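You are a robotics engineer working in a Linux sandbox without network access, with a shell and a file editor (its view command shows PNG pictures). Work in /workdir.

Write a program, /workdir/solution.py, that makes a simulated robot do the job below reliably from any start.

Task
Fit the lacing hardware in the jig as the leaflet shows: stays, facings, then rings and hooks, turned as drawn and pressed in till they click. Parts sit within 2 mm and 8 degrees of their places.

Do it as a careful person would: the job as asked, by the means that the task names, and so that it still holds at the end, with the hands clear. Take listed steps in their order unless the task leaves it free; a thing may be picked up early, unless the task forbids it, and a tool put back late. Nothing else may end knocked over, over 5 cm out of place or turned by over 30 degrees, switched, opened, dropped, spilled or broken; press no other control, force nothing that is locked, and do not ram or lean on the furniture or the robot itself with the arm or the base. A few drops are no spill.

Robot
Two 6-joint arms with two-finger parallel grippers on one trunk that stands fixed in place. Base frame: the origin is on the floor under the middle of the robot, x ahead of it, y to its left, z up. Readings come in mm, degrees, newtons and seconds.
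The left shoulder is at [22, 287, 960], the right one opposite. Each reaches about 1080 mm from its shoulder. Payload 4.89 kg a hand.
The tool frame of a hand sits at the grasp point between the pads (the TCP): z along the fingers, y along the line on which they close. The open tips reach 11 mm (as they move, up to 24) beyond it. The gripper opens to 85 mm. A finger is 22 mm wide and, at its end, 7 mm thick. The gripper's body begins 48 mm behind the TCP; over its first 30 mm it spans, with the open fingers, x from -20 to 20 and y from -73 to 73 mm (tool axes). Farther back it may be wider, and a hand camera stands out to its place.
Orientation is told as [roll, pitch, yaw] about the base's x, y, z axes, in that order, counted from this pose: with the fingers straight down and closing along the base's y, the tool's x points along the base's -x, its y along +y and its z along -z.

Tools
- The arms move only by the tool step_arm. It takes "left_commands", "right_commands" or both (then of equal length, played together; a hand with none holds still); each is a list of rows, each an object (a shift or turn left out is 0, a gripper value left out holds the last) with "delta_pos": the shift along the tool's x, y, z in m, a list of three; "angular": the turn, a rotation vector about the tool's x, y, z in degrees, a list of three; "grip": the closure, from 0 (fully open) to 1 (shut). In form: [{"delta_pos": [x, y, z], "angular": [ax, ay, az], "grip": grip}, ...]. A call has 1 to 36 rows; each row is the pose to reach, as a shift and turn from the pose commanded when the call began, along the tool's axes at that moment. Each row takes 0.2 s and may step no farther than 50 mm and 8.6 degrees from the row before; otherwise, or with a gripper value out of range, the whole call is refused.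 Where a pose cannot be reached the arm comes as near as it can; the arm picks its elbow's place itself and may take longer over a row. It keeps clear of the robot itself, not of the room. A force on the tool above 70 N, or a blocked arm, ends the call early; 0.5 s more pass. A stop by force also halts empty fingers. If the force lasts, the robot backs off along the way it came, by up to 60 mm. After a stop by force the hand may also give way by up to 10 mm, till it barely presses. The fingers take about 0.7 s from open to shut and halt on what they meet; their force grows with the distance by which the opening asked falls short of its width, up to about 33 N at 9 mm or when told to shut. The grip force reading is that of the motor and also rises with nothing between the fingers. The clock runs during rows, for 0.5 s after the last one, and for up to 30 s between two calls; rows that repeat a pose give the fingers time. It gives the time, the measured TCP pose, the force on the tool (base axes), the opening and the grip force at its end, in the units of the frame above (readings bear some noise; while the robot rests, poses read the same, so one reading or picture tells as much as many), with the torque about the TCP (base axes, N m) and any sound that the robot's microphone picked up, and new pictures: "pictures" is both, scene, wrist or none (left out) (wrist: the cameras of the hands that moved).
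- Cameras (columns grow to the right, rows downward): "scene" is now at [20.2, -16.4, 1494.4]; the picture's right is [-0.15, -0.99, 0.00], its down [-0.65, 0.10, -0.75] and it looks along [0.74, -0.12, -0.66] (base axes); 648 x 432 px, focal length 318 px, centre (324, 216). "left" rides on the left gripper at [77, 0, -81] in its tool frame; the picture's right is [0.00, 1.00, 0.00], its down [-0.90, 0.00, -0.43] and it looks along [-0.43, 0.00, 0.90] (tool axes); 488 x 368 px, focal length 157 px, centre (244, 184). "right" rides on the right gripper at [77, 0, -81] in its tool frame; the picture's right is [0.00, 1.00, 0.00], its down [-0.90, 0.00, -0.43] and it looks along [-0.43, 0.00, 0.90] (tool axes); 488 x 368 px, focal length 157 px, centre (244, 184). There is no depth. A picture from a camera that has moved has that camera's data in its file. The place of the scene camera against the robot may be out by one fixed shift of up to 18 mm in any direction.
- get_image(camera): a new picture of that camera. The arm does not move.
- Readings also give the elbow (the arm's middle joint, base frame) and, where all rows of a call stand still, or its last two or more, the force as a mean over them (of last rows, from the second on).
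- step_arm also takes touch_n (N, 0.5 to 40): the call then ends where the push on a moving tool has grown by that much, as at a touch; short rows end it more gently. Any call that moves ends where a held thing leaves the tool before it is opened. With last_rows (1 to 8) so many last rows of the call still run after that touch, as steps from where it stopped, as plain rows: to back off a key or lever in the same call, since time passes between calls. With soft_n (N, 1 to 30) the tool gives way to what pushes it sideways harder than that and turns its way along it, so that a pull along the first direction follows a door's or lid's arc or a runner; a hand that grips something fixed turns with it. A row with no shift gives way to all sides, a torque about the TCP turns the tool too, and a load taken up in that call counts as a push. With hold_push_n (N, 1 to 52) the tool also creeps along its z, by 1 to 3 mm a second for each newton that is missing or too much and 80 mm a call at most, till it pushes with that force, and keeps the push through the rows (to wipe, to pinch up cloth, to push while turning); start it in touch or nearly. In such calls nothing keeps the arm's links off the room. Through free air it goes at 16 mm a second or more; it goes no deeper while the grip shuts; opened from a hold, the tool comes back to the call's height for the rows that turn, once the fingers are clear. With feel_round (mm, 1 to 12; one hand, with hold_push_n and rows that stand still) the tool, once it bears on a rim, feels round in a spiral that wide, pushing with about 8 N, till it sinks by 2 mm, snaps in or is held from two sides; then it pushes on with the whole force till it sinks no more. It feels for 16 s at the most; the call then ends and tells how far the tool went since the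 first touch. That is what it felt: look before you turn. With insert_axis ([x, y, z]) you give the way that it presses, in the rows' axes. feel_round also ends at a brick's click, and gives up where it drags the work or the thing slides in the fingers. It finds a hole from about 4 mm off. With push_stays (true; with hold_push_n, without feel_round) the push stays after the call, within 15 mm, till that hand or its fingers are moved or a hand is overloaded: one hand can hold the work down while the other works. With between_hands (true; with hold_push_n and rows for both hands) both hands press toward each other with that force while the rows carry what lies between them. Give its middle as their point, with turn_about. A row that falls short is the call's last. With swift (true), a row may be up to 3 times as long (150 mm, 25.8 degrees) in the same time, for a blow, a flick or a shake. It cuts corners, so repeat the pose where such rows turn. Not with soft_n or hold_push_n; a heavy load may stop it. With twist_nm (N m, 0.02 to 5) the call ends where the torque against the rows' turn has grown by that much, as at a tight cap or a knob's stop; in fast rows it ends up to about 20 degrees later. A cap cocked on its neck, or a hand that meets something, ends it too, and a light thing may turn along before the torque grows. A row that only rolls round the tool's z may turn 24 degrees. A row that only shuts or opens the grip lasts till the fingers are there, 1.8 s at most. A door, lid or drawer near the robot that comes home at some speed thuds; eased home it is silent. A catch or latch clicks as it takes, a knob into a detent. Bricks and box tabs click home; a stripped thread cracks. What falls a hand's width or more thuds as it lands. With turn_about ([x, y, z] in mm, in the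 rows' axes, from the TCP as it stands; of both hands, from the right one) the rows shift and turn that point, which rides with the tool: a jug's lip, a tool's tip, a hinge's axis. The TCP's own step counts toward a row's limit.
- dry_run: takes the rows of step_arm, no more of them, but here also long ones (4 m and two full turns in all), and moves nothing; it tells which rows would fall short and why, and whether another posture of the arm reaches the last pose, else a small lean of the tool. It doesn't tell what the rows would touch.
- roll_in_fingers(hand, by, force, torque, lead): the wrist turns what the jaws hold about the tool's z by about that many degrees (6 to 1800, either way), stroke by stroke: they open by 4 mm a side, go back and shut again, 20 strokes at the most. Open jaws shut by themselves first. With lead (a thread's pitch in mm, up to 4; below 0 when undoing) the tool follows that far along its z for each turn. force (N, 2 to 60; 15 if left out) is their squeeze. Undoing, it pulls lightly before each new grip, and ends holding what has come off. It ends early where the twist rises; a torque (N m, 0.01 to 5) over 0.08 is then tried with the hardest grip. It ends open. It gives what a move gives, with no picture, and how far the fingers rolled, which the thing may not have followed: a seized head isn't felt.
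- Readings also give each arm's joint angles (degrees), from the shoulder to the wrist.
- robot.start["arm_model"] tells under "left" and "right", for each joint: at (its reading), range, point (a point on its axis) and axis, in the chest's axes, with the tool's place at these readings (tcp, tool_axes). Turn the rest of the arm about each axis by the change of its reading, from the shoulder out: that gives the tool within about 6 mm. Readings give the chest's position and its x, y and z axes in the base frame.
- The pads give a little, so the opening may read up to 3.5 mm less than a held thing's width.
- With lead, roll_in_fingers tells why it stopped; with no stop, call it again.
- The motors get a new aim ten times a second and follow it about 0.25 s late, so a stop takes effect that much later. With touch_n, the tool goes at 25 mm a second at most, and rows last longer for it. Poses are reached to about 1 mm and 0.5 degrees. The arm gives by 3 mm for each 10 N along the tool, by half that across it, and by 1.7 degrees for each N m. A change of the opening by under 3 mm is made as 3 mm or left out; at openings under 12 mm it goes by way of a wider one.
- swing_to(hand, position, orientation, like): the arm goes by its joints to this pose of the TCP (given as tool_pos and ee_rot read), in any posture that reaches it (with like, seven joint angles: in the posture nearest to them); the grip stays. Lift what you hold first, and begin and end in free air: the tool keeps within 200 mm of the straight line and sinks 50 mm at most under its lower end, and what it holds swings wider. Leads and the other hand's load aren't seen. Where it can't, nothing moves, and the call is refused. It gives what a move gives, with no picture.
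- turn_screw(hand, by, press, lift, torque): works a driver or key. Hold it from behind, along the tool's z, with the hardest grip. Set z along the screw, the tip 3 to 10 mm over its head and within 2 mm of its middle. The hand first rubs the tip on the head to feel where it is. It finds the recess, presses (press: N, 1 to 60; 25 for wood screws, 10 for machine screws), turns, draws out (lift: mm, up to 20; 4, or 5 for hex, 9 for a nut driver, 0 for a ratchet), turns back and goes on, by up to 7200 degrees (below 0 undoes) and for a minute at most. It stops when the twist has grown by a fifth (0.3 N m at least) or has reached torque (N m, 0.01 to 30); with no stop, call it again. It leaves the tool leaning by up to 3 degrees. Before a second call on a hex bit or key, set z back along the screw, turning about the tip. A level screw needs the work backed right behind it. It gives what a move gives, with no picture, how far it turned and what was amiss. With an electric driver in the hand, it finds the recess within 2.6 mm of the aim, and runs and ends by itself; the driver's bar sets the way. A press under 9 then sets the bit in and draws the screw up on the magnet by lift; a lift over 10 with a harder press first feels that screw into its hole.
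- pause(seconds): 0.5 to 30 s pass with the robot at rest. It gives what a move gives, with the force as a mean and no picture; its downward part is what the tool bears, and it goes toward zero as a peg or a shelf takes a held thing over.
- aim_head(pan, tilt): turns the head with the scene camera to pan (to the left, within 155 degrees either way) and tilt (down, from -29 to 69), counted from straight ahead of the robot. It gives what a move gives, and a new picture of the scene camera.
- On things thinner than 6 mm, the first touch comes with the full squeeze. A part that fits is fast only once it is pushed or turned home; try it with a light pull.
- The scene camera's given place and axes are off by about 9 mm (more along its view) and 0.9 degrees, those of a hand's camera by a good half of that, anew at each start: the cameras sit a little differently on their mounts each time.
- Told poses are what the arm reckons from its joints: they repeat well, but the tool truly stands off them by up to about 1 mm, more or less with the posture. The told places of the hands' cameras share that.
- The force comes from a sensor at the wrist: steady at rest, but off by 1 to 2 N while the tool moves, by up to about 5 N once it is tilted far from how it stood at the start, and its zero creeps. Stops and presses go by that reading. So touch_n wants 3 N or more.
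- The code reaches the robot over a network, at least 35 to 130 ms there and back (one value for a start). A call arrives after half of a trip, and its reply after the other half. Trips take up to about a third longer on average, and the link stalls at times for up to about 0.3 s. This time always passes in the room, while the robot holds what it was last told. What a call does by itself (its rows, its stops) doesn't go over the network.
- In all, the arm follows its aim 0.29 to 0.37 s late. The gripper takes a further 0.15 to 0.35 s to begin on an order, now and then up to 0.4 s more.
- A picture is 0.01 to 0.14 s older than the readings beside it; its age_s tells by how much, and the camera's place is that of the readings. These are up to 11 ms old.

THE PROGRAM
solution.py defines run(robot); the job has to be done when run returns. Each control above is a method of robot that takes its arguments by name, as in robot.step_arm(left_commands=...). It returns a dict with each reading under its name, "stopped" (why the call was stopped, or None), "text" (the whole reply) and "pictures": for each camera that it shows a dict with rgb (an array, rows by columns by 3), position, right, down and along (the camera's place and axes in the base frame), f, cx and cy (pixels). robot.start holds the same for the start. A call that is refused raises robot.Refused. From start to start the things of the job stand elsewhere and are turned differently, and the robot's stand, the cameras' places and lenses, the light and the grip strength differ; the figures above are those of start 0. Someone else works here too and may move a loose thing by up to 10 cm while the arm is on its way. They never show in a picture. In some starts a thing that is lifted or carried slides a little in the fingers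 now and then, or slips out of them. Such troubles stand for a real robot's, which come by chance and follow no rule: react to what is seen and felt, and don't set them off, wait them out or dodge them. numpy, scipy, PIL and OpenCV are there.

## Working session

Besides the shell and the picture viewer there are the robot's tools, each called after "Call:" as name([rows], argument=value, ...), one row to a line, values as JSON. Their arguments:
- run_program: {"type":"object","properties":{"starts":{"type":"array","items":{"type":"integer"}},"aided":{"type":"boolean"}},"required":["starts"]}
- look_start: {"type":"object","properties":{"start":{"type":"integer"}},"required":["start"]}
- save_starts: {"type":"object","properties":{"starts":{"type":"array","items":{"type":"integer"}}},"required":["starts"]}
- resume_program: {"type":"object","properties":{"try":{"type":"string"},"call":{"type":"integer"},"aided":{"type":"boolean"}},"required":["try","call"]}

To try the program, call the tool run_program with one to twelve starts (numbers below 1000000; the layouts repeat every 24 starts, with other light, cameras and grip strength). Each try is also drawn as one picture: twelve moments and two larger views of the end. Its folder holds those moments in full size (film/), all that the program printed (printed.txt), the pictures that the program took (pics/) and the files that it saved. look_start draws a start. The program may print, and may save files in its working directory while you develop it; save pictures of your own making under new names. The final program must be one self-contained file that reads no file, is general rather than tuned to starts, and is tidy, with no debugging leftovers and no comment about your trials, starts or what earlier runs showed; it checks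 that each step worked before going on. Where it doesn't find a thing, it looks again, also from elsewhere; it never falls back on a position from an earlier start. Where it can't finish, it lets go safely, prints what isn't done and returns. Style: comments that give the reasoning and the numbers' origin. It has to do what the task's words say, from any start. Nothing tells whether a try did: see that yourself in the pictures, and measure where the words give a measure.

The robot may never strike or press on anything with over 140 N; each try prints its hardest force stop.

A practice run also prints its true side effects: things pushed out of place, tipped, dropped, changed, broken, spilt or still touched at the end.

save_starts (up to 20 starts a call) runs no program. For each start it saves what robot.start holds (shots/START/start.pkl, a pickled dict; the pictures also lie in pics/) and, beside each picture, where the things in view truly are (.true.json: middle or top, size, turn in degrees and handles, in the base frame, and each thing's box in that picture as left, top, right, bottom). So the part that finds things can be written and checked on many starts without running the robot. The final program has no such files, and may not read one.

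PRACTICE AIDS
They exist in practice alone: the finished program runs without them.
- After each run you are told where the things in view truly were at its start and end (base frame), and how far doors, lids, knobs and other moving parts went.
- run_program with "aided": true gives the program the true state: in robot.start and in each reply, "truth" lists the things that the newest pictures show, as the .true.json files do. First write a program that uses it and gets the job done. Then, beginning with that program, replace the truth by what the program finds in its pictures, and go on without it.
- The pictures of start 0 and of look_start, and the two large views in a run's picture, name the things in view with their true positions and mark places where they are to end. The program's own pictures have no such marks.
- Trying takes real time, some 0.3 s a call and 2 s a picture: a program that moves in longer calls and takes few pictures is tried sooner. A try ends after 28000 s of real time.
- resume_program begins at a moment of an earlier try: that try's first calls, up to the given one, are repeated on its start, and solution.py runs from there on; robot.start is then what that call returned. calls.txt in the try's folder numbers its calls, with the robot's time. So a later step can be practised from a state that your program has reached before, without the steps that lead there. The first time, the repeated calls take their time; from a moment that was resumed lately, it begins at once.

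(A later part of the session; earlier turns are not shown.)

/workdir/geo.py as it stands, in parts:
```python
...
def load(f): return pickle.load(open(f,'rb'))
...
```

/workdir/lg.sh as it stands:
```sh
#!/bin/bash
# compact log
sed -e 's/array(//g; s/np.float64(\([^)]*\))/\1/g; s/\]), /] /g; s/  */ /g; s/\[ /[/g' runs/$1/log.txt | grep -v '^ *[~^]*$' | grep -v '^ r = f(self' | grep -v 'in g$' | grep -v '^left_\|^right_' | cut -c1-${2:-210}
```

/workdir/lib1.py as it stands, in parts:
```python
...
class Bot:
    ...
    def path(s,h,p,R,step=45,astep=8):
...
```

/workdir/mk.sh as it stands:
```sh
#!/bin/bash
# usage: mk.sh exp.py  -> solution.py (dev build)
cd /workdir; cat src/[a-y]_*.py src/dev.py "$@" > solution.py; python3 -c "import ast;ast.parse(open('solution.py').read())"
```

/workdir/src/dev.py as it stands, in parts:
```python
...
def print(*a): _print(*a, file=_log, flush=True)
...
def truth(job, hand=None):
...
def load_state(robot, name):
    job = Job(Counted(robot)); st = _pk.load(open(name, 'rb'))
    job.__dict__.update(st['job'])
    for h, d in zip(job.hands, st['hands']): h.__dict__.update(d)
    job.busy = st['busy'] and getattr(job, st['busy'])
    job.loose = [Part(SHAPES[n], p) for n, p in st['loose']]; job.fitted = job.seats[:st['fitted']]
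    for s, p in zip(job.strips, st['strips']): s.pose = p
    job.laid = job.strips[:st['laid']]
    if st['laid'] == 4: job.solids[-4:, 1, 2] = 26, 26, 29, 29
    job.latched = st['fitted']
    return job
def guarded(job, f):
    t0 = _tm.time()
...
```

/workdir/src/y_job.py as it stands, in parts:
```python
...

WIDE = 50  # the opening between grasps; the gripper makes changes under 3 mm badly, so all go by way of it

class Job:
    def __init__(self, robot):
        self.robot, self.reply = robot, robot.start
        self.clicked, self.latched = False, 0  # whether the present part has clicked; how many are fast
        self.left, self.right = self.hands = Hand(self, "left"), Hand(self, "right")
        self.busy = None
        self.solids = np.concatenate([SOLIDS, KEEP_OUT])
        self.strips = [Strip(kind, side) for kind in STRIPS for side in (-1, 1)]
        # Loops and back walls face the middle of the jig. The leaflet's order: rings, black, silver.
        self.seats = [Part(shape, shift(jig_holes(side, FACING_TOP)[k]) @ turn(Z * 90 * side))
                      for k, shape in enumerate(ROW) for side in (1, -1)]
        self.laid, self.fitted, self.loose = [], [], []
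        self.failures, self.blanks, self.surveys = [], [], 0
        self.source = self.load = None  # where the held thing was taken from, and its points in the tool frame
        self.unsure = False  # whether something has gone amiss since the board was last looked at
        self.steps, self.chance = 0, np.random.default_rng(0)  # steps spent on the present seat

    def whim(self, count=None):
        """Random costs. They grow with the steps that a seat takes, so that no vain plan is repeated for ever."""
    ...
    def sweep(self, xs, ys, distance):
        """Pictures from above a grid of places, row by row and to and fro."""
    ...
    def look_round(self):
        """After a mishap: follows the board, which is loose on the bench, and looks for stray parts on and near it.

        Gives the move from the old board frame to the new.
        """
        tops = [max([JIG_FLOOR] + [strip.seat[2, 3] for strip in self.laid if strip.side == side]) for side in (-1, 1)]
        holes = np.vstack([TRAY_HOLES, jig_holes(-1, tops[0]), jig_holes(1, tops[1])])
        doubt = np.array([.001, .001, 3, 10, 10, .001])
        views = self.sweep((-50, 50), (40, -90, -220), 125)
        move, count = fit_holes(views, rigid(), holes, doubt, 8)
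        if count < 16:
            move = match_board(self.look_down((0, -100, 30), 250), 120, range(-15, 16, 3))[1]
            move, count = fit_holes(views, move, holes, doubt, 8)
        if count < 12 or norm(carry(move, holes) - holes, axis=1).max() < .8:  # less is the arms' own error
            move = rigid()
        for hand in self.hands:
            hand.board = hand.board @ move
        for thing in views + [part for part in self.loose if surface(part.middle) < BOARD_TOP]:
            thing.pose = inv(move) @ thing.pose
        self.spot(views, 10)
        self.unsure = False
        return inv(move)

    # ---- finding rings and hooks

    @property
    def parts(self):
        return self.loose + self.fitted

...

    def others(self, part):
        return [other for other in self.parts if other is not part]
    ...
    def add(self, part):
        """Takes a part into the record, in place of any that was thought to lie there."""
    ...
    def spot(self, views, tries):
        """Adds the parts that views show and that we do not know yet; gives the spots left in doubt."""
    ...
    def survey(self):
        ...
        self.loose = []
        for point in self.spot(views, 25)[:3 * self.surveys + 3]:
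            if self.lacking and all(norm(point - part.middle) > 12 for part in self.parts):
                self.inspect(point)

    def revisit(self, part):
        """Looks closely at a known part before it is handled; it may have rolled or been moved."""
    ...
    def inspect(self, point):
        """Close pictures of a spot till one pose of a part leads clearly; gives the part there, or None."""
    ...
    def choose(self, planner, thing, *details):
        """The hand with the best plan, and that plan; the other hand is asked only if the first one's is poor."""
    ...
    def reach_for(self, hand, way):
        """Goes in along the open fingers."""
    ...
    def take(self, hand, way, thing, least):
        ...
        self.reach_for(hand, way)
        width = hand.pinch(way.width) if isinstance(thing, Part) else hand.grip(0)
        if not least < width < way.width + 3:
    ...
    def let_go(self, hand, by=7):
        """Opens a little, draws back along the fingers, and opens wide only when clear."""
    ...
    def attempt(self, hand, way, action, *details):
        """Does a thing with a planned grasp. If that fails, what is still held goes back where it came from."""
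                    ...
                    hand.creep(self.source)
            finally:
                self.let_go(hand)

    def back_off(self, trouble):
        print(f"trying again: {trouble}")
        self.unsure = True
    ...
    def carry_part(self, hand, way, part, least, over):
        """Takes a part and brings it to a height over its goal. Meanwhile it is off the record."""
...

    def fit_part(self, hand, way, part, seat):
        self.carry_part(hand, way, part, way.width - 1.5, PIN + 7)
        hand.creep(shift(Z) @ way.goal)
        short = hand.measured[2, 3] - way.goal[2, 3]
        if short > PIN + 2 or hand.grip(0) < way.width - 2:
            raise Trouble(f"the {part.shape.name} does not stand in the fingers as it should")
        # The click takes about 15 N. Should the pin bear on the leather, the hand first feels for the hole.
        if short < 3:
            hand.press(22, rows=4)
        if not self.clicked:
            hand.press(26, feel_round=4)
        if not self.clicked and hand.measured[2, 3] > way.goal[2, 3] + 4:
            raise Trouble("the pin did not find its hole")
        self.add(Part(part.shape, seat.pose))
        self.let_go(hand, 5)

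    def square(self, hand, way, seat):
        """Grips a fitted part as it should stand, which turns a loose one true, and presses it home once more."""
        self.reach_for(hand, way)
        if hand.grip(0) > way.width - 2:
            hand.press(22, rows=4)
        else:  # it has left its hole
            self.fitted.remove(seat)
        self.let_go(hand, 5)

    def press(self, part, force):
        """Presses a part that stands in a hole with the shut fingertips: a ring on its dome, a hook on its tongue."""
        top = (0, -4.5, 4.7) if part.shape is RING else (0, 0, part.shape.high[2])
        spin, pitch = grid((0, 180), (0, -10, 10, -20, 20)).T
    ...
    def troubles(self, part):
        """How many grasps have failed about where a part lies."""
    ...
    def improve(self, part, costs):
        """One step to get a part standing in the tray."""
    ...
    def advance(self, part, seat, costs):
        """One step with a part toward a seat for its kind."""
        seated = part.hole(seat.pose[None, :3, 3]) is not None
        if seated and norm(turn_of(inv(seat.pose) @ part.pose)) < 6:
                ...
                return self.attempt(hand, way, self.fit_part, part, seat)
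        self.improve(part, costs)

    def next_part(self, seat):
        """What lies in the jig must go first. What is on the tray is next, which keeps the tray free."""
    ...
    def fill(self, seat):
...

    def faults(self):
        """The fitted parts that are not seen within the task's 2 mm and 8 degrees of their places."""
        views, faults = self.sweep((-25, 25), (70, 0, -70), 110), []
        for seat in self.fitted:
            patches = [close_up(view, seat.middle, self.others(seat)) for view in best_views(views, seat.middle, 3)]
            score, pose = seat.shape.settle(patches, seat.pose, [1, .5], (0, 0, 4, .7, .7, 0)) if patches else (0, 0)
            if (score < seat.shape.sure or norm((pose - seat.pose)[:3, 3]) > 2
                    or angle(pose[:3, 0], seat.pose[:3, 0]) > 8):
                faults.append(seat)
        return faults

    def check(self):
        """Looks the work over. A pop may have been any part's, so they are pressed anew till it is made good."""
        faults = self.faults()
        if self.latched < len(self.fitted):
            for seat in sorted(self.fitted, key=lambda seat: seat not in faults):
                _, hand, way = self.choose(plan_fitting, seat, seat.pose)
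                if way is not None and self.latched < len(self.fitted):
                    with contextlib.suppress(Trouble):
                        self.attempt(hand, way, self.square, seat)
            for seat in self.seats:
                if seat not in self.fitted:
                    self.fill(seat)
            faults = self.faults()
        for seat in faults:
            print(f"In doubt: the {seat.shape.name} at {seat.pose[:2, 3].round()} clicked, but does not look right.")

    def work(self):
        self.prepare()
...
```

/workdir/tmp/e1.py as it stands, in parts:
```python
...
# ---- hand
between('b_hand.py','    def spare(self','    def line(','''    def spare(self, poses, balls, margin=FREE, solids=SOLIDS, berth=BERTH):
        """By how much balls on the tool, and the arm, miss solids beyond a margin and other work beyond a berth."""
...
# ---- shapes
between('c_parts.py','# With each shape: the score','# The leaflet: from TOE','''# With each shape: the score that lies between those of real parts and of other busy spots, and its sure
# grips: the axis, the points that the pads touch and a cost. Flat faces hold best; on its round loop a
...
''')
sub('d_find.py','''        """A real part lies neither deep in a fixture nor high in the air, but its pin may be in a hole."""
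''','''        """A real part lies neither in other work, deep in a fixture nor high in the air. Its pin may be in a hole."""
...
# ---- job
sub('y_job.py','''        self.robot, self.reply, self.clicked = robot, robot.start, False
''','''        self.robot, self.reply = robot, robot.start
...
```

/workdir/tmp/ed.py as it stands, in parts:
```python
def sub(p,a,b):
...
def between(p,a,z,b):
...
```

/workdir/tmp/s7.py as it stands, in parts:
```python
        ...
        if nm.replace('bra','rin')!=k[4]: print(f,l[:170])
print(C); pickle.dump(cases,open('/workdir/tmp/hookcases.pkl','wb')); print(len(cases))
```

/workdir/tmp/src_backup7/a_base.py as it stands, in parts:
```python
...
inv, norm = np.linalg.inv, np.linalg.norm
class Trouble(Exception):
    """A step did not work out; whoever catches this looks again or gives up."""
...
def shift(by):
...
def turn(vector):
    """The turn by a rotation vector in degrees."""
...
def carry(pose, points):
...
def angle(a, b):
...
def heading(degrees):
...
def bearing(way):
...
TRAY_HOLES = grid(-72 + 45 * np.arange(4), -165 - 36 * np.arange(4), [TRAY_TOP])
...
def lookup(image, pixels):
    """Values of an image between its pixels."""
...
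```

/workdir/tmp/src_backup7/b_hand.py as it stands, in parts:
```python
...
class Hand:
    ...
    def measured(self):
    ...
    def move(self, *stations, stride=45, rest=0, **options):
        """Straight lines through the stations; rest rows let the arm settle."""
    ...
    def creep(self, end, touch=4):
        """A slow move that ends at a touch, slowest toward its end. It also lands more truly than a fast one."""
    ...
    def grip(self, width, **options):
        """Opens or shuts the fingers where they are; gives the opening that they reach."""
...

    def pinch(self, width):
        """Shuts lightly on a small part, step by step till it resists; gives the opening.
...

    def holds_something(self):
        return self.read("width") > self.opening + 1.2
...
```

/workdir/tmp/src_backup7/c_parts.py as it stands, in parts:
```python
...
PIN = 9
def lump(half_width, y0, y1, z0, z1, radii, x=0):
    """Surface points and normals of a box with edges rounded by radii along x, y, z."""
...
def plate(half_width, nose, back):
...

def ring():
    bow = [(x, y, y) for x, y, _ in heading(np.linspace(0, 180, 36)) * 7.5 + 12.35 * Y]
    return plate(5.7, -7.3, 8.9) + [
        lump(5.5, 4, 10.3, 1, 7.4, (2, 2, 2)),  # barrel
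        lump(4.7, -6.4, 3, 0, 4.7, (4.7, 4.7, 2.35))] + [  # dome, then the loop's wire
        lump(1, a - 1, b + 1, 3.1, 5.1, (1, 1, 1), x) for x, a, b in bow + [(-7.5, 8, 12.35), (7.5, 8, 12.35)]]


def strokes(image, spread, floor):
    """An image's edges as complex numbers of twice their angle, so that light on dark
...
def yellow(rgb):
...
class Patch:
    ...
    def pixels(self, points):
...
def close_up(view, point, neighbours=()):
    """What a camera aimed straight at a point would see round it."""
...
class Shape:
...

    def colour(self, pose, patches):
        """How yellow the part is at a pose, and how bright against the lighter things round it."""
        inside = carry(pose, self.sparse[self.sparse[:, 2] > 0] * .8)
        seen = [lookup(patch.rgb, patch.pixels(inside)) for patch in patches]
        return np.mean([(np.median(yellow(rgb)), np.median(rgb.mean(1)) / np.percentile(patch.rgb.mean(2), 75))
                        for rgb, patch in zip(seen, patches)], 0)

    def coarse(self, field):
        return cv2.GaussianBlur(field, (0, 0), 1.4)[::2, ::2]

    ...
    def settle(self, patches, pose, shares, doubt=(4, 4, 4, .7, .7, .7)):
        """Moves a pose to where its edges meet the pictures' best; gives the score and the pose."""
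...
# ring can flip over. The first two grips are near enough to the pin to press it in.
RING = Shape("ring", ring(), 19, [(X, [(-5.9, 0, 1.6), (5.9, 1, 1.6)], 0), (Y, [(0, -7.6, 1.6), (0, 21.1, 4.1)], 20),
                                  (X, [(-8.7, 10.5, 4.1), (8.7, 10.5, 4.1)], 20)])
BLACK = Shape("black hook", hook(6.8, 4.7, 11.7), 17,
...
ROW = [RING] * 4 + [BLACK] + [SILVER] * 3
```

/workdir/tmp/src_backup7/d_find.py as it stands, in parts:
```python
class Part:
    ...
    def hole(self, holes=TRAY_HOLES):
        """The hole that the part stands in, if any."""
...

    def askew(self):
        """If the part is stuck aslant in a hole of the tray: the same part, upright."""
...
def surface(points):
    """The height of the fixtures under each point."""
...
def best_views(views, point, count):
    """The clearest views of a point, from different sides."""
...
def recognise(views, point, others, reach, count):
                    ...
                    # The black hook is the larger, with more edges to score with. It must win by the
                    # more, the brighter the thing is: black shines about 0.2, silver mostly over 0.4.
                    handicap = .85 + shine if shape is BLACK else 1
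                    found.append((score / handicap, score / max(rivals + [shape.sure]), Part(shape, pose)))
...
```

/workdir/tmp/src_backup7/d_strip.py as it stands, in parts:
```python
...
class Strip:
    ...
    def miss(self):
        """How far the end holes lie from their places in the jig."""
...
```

```bash
cd /workdir; python3 - <<'E'
import sys; sys.path.insert(0,'/workdir/tmp')
from ed import *
between('c_parts.py','def ring():','def strokes(','''def ring():
    bow = [(x, y, y) for x, y, _ in heading(np.linspace(0, 180, 36)) * 7.5 + 11.65 * Y]
    return plate(5.7, -8, 8.2) + [
        lump(5.5, 3.3, 9.6, 1, 7.4, (2, 2, 2)),  # barrel
        lump(4.7, -7.1, 2.3, 0, 4.7, (4.7, 4.7, 2.35))] + [  # dome, then the loop's wire
        lump(1, a - 1, b + 1, 3.1, 5.1, (1, 1, 1), x) for x, a, b in bow + [(-7.5, 7.3, 11.65), (7.5, 7.3, 11.65)]]


''')
sub('c_parts.py','''[(X, [(-5.9, 0, 1.6), (5.9, 1, 1.6)], 0), (Y, [(0, -7.6, 1.6), (0, 21.1, 4.1)], 20),
                                  (X, [(-8.7, 10.5, 4.1), (8.7, 10.5, 4.1)], 20)])''','''[(X, [(-5.9, -.7, 1.6), (5.9, .3, 1.6)], 0),
                                  (Y, [(0, -8.3, 1.6), (0, 20.4, 4.1)], 20),
                                  (X, [(-8.7, 9.8, 4.1), (8.7, 9.8, 4.1)], 20)])''')
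between('c_parts.py','    def colour(self','    def coarse(','''    def colour(self, pose, patches):
        """How yellow the part is at a pose, and how bright against what is round it in the view that glints least."""
        inside = carry(pose, self.sparse[self.sparse[:, 2] > 0] * .8)
        seen = [lookup(patch.rgb, patch.pixels(inside)) for patch in patches]
        return (np.mean([np.median(yellow(rgb)) for rgb in seen]),
                min(np.percentile(rgb.mean(1), 75) / np.percentile(patch.rgb.mean(2), 75)
                    for rgb, patch in zip(seen, patches)))

''')
sub('d_find.py','silver mostly over 0.4.\n                    handicap = .85 + shine','silver about 0.6.\n                    handicap = .8 + shine')
between('b_hand.py','    def pinch(self','    def holds_something','''    def pinch(self):
        """Takes hold of a small part; gives the opening.

        The full squeeze twists it into a steady hold while it still lies on the ground. Then the grip eases to
        4 mm less than the part (15 N), for under the full 33 N a part that slides shoots across the bench.
        """
        return self.grip(max(self.grip(0) - 4, 0))

''')
sub('y_job.py','hand.pinch(way.width)','hand.pinch()')
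sub('y_job.py','''        self.unsure = False  # whether something has gone amiss since the board was last looked at
''','''        self.unsure = False  # whether something has gone amiss since the board was last looked at
        self.lost_at = None  # below the place where a part was last lost from the fingers
''')
between('y_job.py','    @property\n    def lacking','    def others(','''    def surplus(self, shape):
        """How many more parts of a kind are known than the two rows need."""
        return sum(part.shape is shape for part in self.parts) - 2 * ROW.count(shape)

    @property
    def lacking(self):
        return min(map(self.surplus, ROW)) < 0

''')
sub('y_job.py','''        for point in self.spot(views, 25)[:3 * self.surveys + 3]:
            if self.lacking and all(norm(point - part.middle) > 12 for part in self.parts):
''','''        doubtful = self.spot(views, 25)
        for part in self.loose.copy():  # from afar one kind of hook may pass for the other
            if self.lacking and self.surplus(part.shape) > 0:
                self.revisit(part)
        for point in doubtful[:3 * self.surveys + 3]:
            if self.lacking and all(norm(point - part.middle) > 12 for part in self.parts):
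''')
sub('y_job.py','''        self.spot(views, 10)
        self.unsure = False
''','''        self.spot(views, 10)
        if self.lacking and self.lost_at is not None:
            self.inspect(self.lost_at)
        self.unsure, self.lost_at = False, None
''')
sub('y_job.py','''            finally:
                self.let_go(hand)
''','''            finally:
                tips = carry(hand.pose, 23 * Z)
                self.lost_at = np.r_[tips[:2], surface(tips) + 8]
                self.let_go(hand)
''')
between('y_job.py','    def fit_part(self','    def press(self, part','''    def fit_part(self, hand, way, part, seat):
        self.carry_part(hand, way, part, way.width - 1.5, PIN + 7)
        self.drive(hand, way, seat)

    def square(self, hand, way, part, seat):
        """Turns a part true in its hole, and presses it in. Lifted, it might stick there and take the strips along."""
        self.failures.append(shift(seat.middle - 23 * Z))
        self.reach_for(hand, way)
        hand.pinch()
        hand.move(shift(Z * (part.pose - seat.pose)[2, 3]) @ way.goal, stride=2)
        self.drive(hand, way, seat)

    def drive(self, hand, way, seat):
        """Lowers the held part into its seat and presses: the click takes about 15 N."""
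        hand.creep(shift(Z) @ way.goal)
        short = hand.measured[2, 3] - way.goal[2, 3]
        if short > PIN + 2 or hand.grip(0) < way.width - 2:
            raise Trouble(f"the {seat.shape.name} does not stand in the fingers as it should")
        if short < 3:
            hand.press(22, rows=4)
        else:  # the pin bears on the leather or on the jig
            hand.press(26, feel_round=4)
        if not self.clicked and hand.measured[2, 3] > way.goal[2, 3] + 4:
            raise Trouble("the pin did not find its hole")
        self.add(Part(seat.shape, seat.pose))
        self.let_go(hand, 5)

''')
sub('y_job.py','top = (0, -4.5, 4.7) if','top = (0, -5.2, 4.7) if')
between('y_job.py','        seated = part.hole(seat.pose','        self.improve(part, costs)\n\n    def next_part','''        miss = inv(seat.pose) @ part.pose
        pin, yaw = carry(miss, -5 * Z), bearing(miss[:3, 0])
        if norm(pin[:2]) < 3 and pin[2] < 1 and angle(miss[:3, 2], Z) < 20 and abs(yaw) < 35:  # it is in its hole
            if abs(yaw) < 4 + self.troubles(seat) and miss[2, 3] < 3.5 + self.troubles(seat):
                self.press(seat, 30)
                self.clicked |= self.troubles(seat) > 2  # pressed thrice with twice the click's force, it is home
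                return
            part.pose = seat.pose @ shift(Z * max(miss[2, 3] - .6, PROUD)) @ turn(Z * yaw)
            _, hand, way = self.choose(plan_fitting, part, seat.pose)
            if way is not None:
                return self.attempt(hand, way, self.square, part, seat)
        elif part.hole() is not None:
            cost, hand, way = self.choose(plan_fitting, part, seat.pose)
            if cost < self.choose(plan_fitting, seat, seat.pose)[0] + 25 + self.whim():  # else it should stand better
                return self.attempt(hand, way, self.fit_part, part, seat)
''')
sub('y_job.py','''WIDE = 50  #''','''PROUD = 1.4  # how far a part stands above the leather till it is pressed in, as felt
WIDE = 50  #''')
between('y_job.py','    def faults(self):','    def work(self):','''    def faults(self):
        """The seats whose parts are not seen within the task's 2 mm and 8 degrees."""
        views, seen = self.sweep((-25, 25), (70, 0, -70), 110), []
        for seat in self.seats:
            patches = [close_up(view, seat.middle, self.others(seat)) for view in best_views(views, seat.middle, 3)]
            doubt = 0, 0, 4, .7, .7, 0
            score, pose = seat.shape.settle(patches, seat.pose, [1, .5], doubt) if patches else (0, seat.pose)
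            seen.append([score / seat.shape.sure, angle(pose[:3, 0], seat.pose[:3, 0]), *(pose - seat.pose)[:2, 3]])
        seen = np.array(seen)
        off = norm(seen[:, 2:] - np.median(seen[:, 2:], 0), axis=1)  # what all have in common is the board's shift
        return list(itertools.compress(self.seats, (seen[:, 0] < 1) | (seen[:, 1] > 8) | (off > 2)))

    def check(self):
        """Looks the work over. A pop may have been any part's, so they are gone over till it is made good."""
        faults = self.faults()
        if self.latched < len(self.seats):
            for seat in sorted(self.seats, key=lambda seat: seat not in faults):
                if self.latched < len(self.seats):
                    self.fitted.remove(seat)
                    self.add(Part(seat.shape, seat.pose))
                    self.fill(seat)
            faults = self.faults()
        for seat in faults:
            print(f"In doubt: the {seat.shape.name} at {seat.pose[:2, 3].round()} clicked, but does not look right.")

''')
E
sed -n '/def advance/,/def next_part/p' src/y_job.py; grep -n "hole(" src/*.py; python3 - <<'E'
import pickle
for r,s in (('029_start28','seat1'),('029_start29','seat5'),('029_start25','seat0'),('029_start31','seat9')):
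    print(r,s,pickle.load(open(f'/workdir/runs/{r}/{s}.pkl','rb'))['calls'])
E
```

```text
    def advance(self, part, seat, costs):
        """One step with a part toward a seat for its kind."""
        miss = inv(seat.pose) @ part.pose
        pin, yaw = carry(miss, -5 * Z), bearing(miss[:3, 0])
        if norm(pin[:2]) < 3 and pin[2] < 1 and angle(miss[:3, 2], Z) < 20 and abs(yaw) < 35:  # it is in its hole
            if abs(yaw) < 4 + self.troubles(seat) and miss[2, 3] < 3.5 + self.troubles(seat):
                self.press(seat, 30)
                self.clicked |= self.troubles(seat) > 2  # pressed thrice with twice the click's force, it is home
                return
            part.pose = seat.pose @ shift(Z * max(miss[2, 3] - .6, PROUD)) @ turn(Z * yaw)
            _, hand, way = self.choose(plan_fitting, part, seat.pose)
            if way is not None:
                return self.attempt(hand, way, self.square, part, seat)
        elif part.hole() is not None:
            cost, hand, way = self.choose(plan_fitting, part, seat.pose)
            if cost < self.choose(plan_fitting, seat, seat.pose)[0] + 25 + self.whim():  # else it should stand better
                return self.attempt(hand, way, self.fit_part, part, seat)
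        self.improve(part, costs)

    def next_part(self, seat):
src/d_find.py:19:    def hole(self, holes=TRAY_HOLES):
src/d_find.py:109:            hole = part.hole()
src/dev.py:32:def desc(p): return p and f"{p.shape.name[:3]} {p.middle} yaw {bearing(p.pose[:3, 0]):.0f} t{angle(p.pose[:3, 2], Z):.0f}{' HOLE' if p.hole() is not None else ''}"
src/y_job.py:516:        elif part.hole() is not None:
029_start28 seat1 128
029_start29 seat5 254
029_start25 seat0 112
029_start31 seat9 378
```

```bash
cd /workdir; python3 - <<'E'
import sys; sys.path.insert(0,'/workdir/tmp')
from ed import *
between('d_find.py','    def hole(self','    def askew','''    def hole(self):
        """The hole of the tray that the part stands in, if any."""
        apart = norm(TRAY_HOLES - self.pose[:3, 3], axis=1)
        return TRAY_HOLES[apart.argmin()] if apart.min() < 2.5 and angle(self.pose[:3, 2], Z) < 12 else None

''')
sub('dev.py',"    job.latched = st['fitted']\n","    job.latched = st['fitted']\n    job.lost_at = None\n")
E
cat > exp2.py <<'E'
def run(robot):
    global GRIPS
    GRIPS = True
    job = load_state(robot, '/workdir/runs/026_start34/seat15.pkl')
    drive = job.drive
    def crooked(hand, way, seat):
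        hand.creep(shift(3 * Z) @ way.goal)
        hand.move(shift(2 * Z) @ seat.pose @ turn(Z * 18) @ inv(seat.pose) @ way.goal, stride=2)
        job.add(Part(seat.shape, seat.pose))
        job.let_go(hand, 5)
        job.drive = drive
    job.drive = crooked
    def work():
        job.fill(job.seats[15])
        job.check()
        print([(o['name'][:3], o['at'], o['yaw']) for o in truth(job) if 'hook' in o['name']])
    guarded(job, work)
E
./mk.sh exp2.py
```

```text
(no output)
```

Call:
resume_program(try="026_start34", call=639, aided=true)

```text
start 34: the program ran to its end; ended at 1978 s after 0 calls; force stops 0; side effects: none; picture: runs/030_start34/film.png
truly, at the start (base frame, mm): white backing stay middle [648.0, 171.0, 777.0], turned -90.0 degrees; leather facing middle [599.0, 171.0, 777.0], turned -90.0 degrees; white backing stay middle [716.0, 171.0, 777.0], turned 90.0 degrees; leather facing middle [765.0, 171.0, 777.0], turned 90.0 degrees; brass lace ring middle [582.0, -34.0, 768.0], turned -64.0 degrees; brass lace ring middle [562.0, -282.0, 765.0], turned 98.0 degrees; brass lace ring middle [579.0, -396.0, 765.0], turned -170.0 degrees; brass lace ring middle [615.0, -347.0, 778.0], turned -122.0 degrees; brass lace ring middle [662.0, -307.0, 778.0], turned -90.0 degrees; silver speed hook middle [572.0, -318.0, 769.0], turned 63.0 degrees; silver speed hook middle [636.0, -388.0, 766.0], turned 110.0 degrees; silver speed hook middle [665.0, -385.0, 769.0], turned 176.0 degrees; silver speed hook middle [582.0, -133.0, 774.0], turned 104.0 degrees; silver speed hook middle [738.0, -393.0, 766.0], turned -175.0 degrees; silver speed hook middle [573.0, -222.0, 770.0], turned 137.0 degrees; black locking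 hook middle [700.0, -270.0, 780.0], turned -27.0 degrees
truly, at the end (base frame, mm): white backing stay middle [640.0, -71.0, 785.0], turned -90.0 degrees; leather facing middle [640.0, -71.0, 788.0], turned -90.0 degrees; leather facing middle [725.0, -71.0, 788.0], turned 90.0 degrees; brass lace ring middle [707.0, -10.0, 789.0], turned 89.0 degrees; brass lace ring middle [658.0, -34.0, 789.0], turned -91.0 degrees; brass lace ring middle [707.0, -58.0, 789.0], turned 90.0 degrees; brass lace ring middle [707.0, -33.0, 789.0], turned 86.0 degrees; brass lace ring middle [657.0, 13.0, 789.0], turned -98.0 degrees; brass lace ring middle [658.0, -58.0, 789.0], turned -89.0 degrees; brass lace ring middle [707.0, 14.0, 789.0], turned 90.0 degrees; brass lace ring middle [657.0, -10.0, 789.0], turned -90.0 degrees; silver speed hook middle [647.0, -130.0, 790.0], turned -89.0 degrees; silver speed hook middle [650.0, -106.0, 790.0], turned -90.0 degrees; silver speed hook middle [717.0, -130.0, 790.0], turned 90.0 degrees; silver speed hook middle [714.0, -106.0, 790.0], turned 89.0 degrees; silver speed hook middle [721.0, -154.0, 790.0], turned 90.0 degrees
END fitted 15 laid 4 sim 1978 real 0 cpu 1 mem 100
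```

```bash
cd /workdir; ./lg.sh 030_start34 200
```

```text
Traceback (most recent call last):
 File "solution.py", line 2044, in guarded
 try: f()
 File "solution.py", line 2061, in work
 job.fill(job.seats[15])
 File "solution.py", line 2010, in <lambda>
 wrap(Job, 'fill', before=lambda j, s: (save_state(j, f'seat{len(j.fitted)}.pkl'), say(j, 'SEAT', len(j.fitted), s.shape.name)))
 File "solution.py", line 2029, in save_state
 _pk.dump(st, open(name, 'wb'))
AttributeError: Can't get local object 'run.<locals>.crooked'
END fitted 15 laid 4 sim 1978 real 0 cpu 1 mem 100
```

```bash
cd /workdir; sed -i 's/    global GRIPS/    global GRIPS, save_state\n    save_state = lambda *a: None/' exp2.py; ./mk.sh exp2.py
```

```text
(no output)
```

Call:
resume_program(try="026_start34", call=639, aided=true)

```text
start 34: the program ran to its end; ended at 2147 s after 58 calls; force stops 0; side effects: none; picture: runs/031_start34/film.png
truly, at the start (base frame, mm): white backing stay middle [648.0, 171.0, 777.0], turned -90.0 degrees; leather facing middle [599.0, 171.0, 777.0], turned -90.0 degrees; white backing stay middle [716.0, 171.0, 777.0], turned 90.0 degrees; leather facing middle [765.0, 171.0, 777.0], turned 90.0 degrees; brass lace ring middle [582.0, -34.0, 768.0], turned -64.0 degrees; brass lace ring middle [562.0, -282.0, 765.0], turned 98.0 degrees; brass lace ring middle [579.0, -396.0, 765.0], turned -170.0 degrees; brass lace ring middle [615.0, -347.0, 778.0], turned -122.0 degrees; brass lace ring middle [662.0, -307.0, 778.0], turned -90.0 degrees; silver speed hook middle [572.0, -318.0, 769.0], turned 63.0 degrees; silver speed hook middle [636.0, -388.0, 766.0], turned 110.0 degrees; silver speed hook middle [665.0, -385.0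, 769.0], turned 176.0 degrees; silver speed hook middle [582.0, -133.0, 774.0], turned 104.0 degrees; silver speed hook middle [738.0, -393.0, 766.0], turned -175.0 degrees; silver speed hook middle [573.0, -222.0, 770.0], turned 137.0 degrees; black locking hook middle [700.0, -270.0, 780.0], turned -27.0 degrees
truly, at the end (base frame, mm): leather facing middle [640.0, -71.0, 788.0], turned -90.0 degrees; white backing stay middle [725.0, -71.0, 785.0], turned 90.0 degrees; leather facing middle [725.0, -71.0, 788.0], turned 90.0 degrees; brass lace ring middle [707.0, -10.0, 789.0], turned 89.0 degrees; brass lace ring middle [658.0, -34.0, 789.0], turned -91.0 degrees; brass lace ring middle [707.0, -58.0, 789.0], turned 90.0 degrees; brass lace ring middle [707.0, -33.0, 789.0], turned 86.0 degrees; brass lace ring middle [657.0, 13.0, 789.0], turned -98.0 degrees; brass lace ring middle [658.0, -58.0, 789.0], turned -89.0 degrees; brass lace ring middle [707.0, 14.0, 789.0], turned 90.0 degrees; brass lace ring middle [657.0, -10.0, 789.0], turned -90.0 degrees; silver speed hook middle [647.0, -130.0, 790.0], turned -89.0 degrees; silver speed hook middle [650.0, -106.0, 790.0], turned -90.0 degrees; silver speed hook middle [643.0, -154.0, 790.0], turned -89.0 degrees; silver speed hook middle [717.0, -130.0, 790.0], turned 90.0 degrees; silver speed hook middle [714.0, -106.0, 790.0], turned 89.0 degrees
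truly, parts that move: count key slides from 0 (shut) to 6 (open) mm: -0 at the start, -0 to -0 on the way, -0 at the end; boot tongue turns from 0 (shut) to 75 (open) degrees: -0 at the start, -0 to -0 on the way, -0 at the end; zero key slides from 0 (shut) to 6 (open) mm: -0 at the start, -0 to -0 on the way, -0 at the end
END fitted 16 laid 4 sim 2146 real 227 cpu 22 mem 226
```

```bash
cd /workdir; ./lg.sh 031_start34 200
```

```text
[1978 v0 c0] SEAT 15 silver hook
[1986 v2 c2] inspect [-17. -315.6 10. ] -> sil [-16.1 -315. 9.3] yaw 179 t176 (2, 1.27) [('sil', [-16.8, -315. , 9.2] 176.0, 180)]
[1986 v2 c2] DO shift_part right pick 15 width 12 kind 1 cost 123.9 opening 20 pitch 65 lean 100.2 sink -9.5 aimed 0 hole 5
[2003 v2 c6] grip 0 11.9 41.6
[2004 v2 c7] grip 7.9 11.9 13.9
[2006 v2 c8] took 11.9 at [-0.1 0.1 0.1] ask 7.9 N 14.2
[2014 v2 c9] hover sil [-27.3 -200.5 36.7] yaw 15 t100 [('sil', [-27. , -200.9, 37.1] 21.0, 99)]
[2017 v2 c10] let go [-22.5 -216.6 40.5] F [3.7, 2.2, 3.9] w 11.9 the force on the tool ch 
[2018 v2 c11] grip 18.9 19.1 0.1
[2032 v5 c15] inspect [-27. -201. 28.1] -> sil [-26.1 -202.4 28. ] yaw 18 t92 (3, 1.27) [('sil', [-26. , -202. , 27.1] 20.0, 90)]
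[2032 v5 c15] DO shift_part right pick 4 width 12 kind 1 cost 51.3 opening 20 pitch -80 lean 12.4 sink 6.4 aimed 1 hole 0
[2047 v5 c19] grip 0 11.9 41.6
[2048 v5 c20] grip 7.9 11.9 14.0
[2049 v5 c21] took 11.9 at [-0.1 -0.2 0.1] ask 7.9 N 14.6
[2057 v5 c22] hover sil [-70.8 -166. 37.1] yaw -120 t12 [('sil', [-71. , -166. , 37.1] -119.0, 10)]
[2060 v5 c23] let go [-83.5 -158.8 34.1] F [0.8, -0.5, 1.4] w 11.9 
[2062 v5 c24] grip 18.9 19.1 0.2
[2070 v7 c27] inspect [-70.3 -166. 21.8] -> sil [-71. -165.5 19.4] yaw -119 t0 HOLE (2, 1.42) [('sil', [-71. , -166. , 19.1] -120.0, 0)]
[2070 v7 c27] DO fit_part right pick 0 width 16.8 kind 0 cost 22 opening 24.8 lean 0
[2085 v7 c31] grip 0 17.2 41.6
[2086 v7 c32] grip 13.2 16.8 14.4
[2088 v7 c33] took 16.8 at [-0.4 0.1 -0.1] ask 13.2 N 14.6
[2091 v7 c34] hover sil [-39.3 -84.1 45.3] yaw -90 t0 [('sil', [-39.2, -84. , 45.1] -91.0, 1)]
[2095 v7 c36] let go [-38.9 -84. 55.5] F [0.7, 0.1, 1.1] w 17.2 
[2096 v7 c37] grip 22.2 22.1 0.0
[2106 v9 c40] inspect [-39.1 -84. 29.4] -> sil [-39.4 -83.7 31.9] yaw -73 t1 (2, 1.81) [('sil', [-39.2, -84. , 31.1] -72.0, 0)]
[2106 v9 c40] DO square right pick 0 width 16.8 kind 0 cost 24 opening 24.8 lean 0
[2121 v9 c44] grip 0 16.8 42.0
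[2122 v9 c45] grip 12.8 17.2 14.9
[2126 v9 c48] grip 0 16.8 42.0
[2128 v9 c49] press (22,) [-38.9 -84.1 54.3] F [-4.1, -0.4, 20.0] w 16.8 {'heard': 'snap'}
[2128 v9 c49] let go [-38.9 -84.1 54.3] F [-4.1, -0.4, 20.0] w 16.8 {'heard': 'snap'}
[2130 v9 c50] grip 21.8 21.4 0.1
[2146 v15 c58] FAULTS 16 []
[('sil', [-35.2, -60. , 30. ] -89.0), ('sil', [-32.2, -36. , 30. ] -90.0), ('sil', [-39.2, -84. , 30.1] -89.0), ('sil', [34.8, -59.9, 30. ] 90.0), ('sil', [31.8, -35.9, 30. ] 89.0)]
END fitted 16 laid 4 sim 2146 real 227 cpu 22 mem 226
```

```bash
cd /workdir && ls && ls src tmp | head -100 && wc -l src/*.py && cat exp1.py && cat mk.sh
```

```text
ba0.py
ba1.py
exp1.py
exp2.py
exp3.py
exp_collect.py
exp_ins.py
exp_strip.py
geo.py
lg.sh
lib0.py
lib1.py
mk.sh
off.py
pe.py
pe0.py
pe1.py
pe2.py
pe3.py
pe4.py
pics
pl.py
runs
shots
solution.py
src
st.py
start0
sv.py
t4.py
t7.py
t9.py
tmp
view.py
src:
a_base.py
b_hand.py
c_parts.py
d_find.py
d_strip.py
dev.py
e_plan.py
y_job.py
z_run.py

tmp:
M0.pkl
a.png
a.txt
a1.py
a2.py
a3.py
a4.py
a5.py
a6.py
b.png
b1.py
b2.py
b3.py
b4.py
b5.py
b6.py
bra.txt
c1.py
c2.py
e1.py
e2.py
e3.py
e4.py
e5.py
ed.py
g1.py
g2.py
h1.py
h2.py
hookcases.pkl
hookfeats.pkl
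hyp.pkl
k1.py
k2.py
k3.py
k4.py
k5.py
m1.py
m2.py
n1.pkl
n1.py
n2.py
pl2.py
poses.pkl
q.py
r1.out
r1.py
s1.py
s2.py
s3.py
s4.py
s5.py
s6.py
s7.py
so.py
so2.py
src_backup1
src_backup2
src_backup3
src_backup4
src_backup5
src_backup6
src_backup7
st1.py
stat.py
t1.py
t2.py
t3.py
t4.py
t4b.py
t5.py
t6.py
t7.py
t8.py
v.png
   352 src/a_base.py
   291 src/b_hand.py
   223 src/c_parts.py
   114 src/d_find.py
    80 src/d_strip.py
   102 src/dev.py
   299 src/e_plan.py
   586 src/y_job.py
    12 src/z_run.py
  2059 total
_pinch, _rng = Hand.pinch, np.random.default_rng(START)
Hand.pinch = lambda self, width: _pinch(self, width - _rng.choice([0, 2.3]))
def run(robot):
    job = Job(Counted(robot))
    def work():
        job.work()
        job.leave()
    guarded(job, work)
#!/bin/bash
# usage: mk.sh exp.py  -> solution.py (dev build)
cd /workdir; cat src/[a-y]_*.py src/dev.py "$@" > solution.py; python3 -c "import ast;ast.parse(open('solution.py').read())"
```

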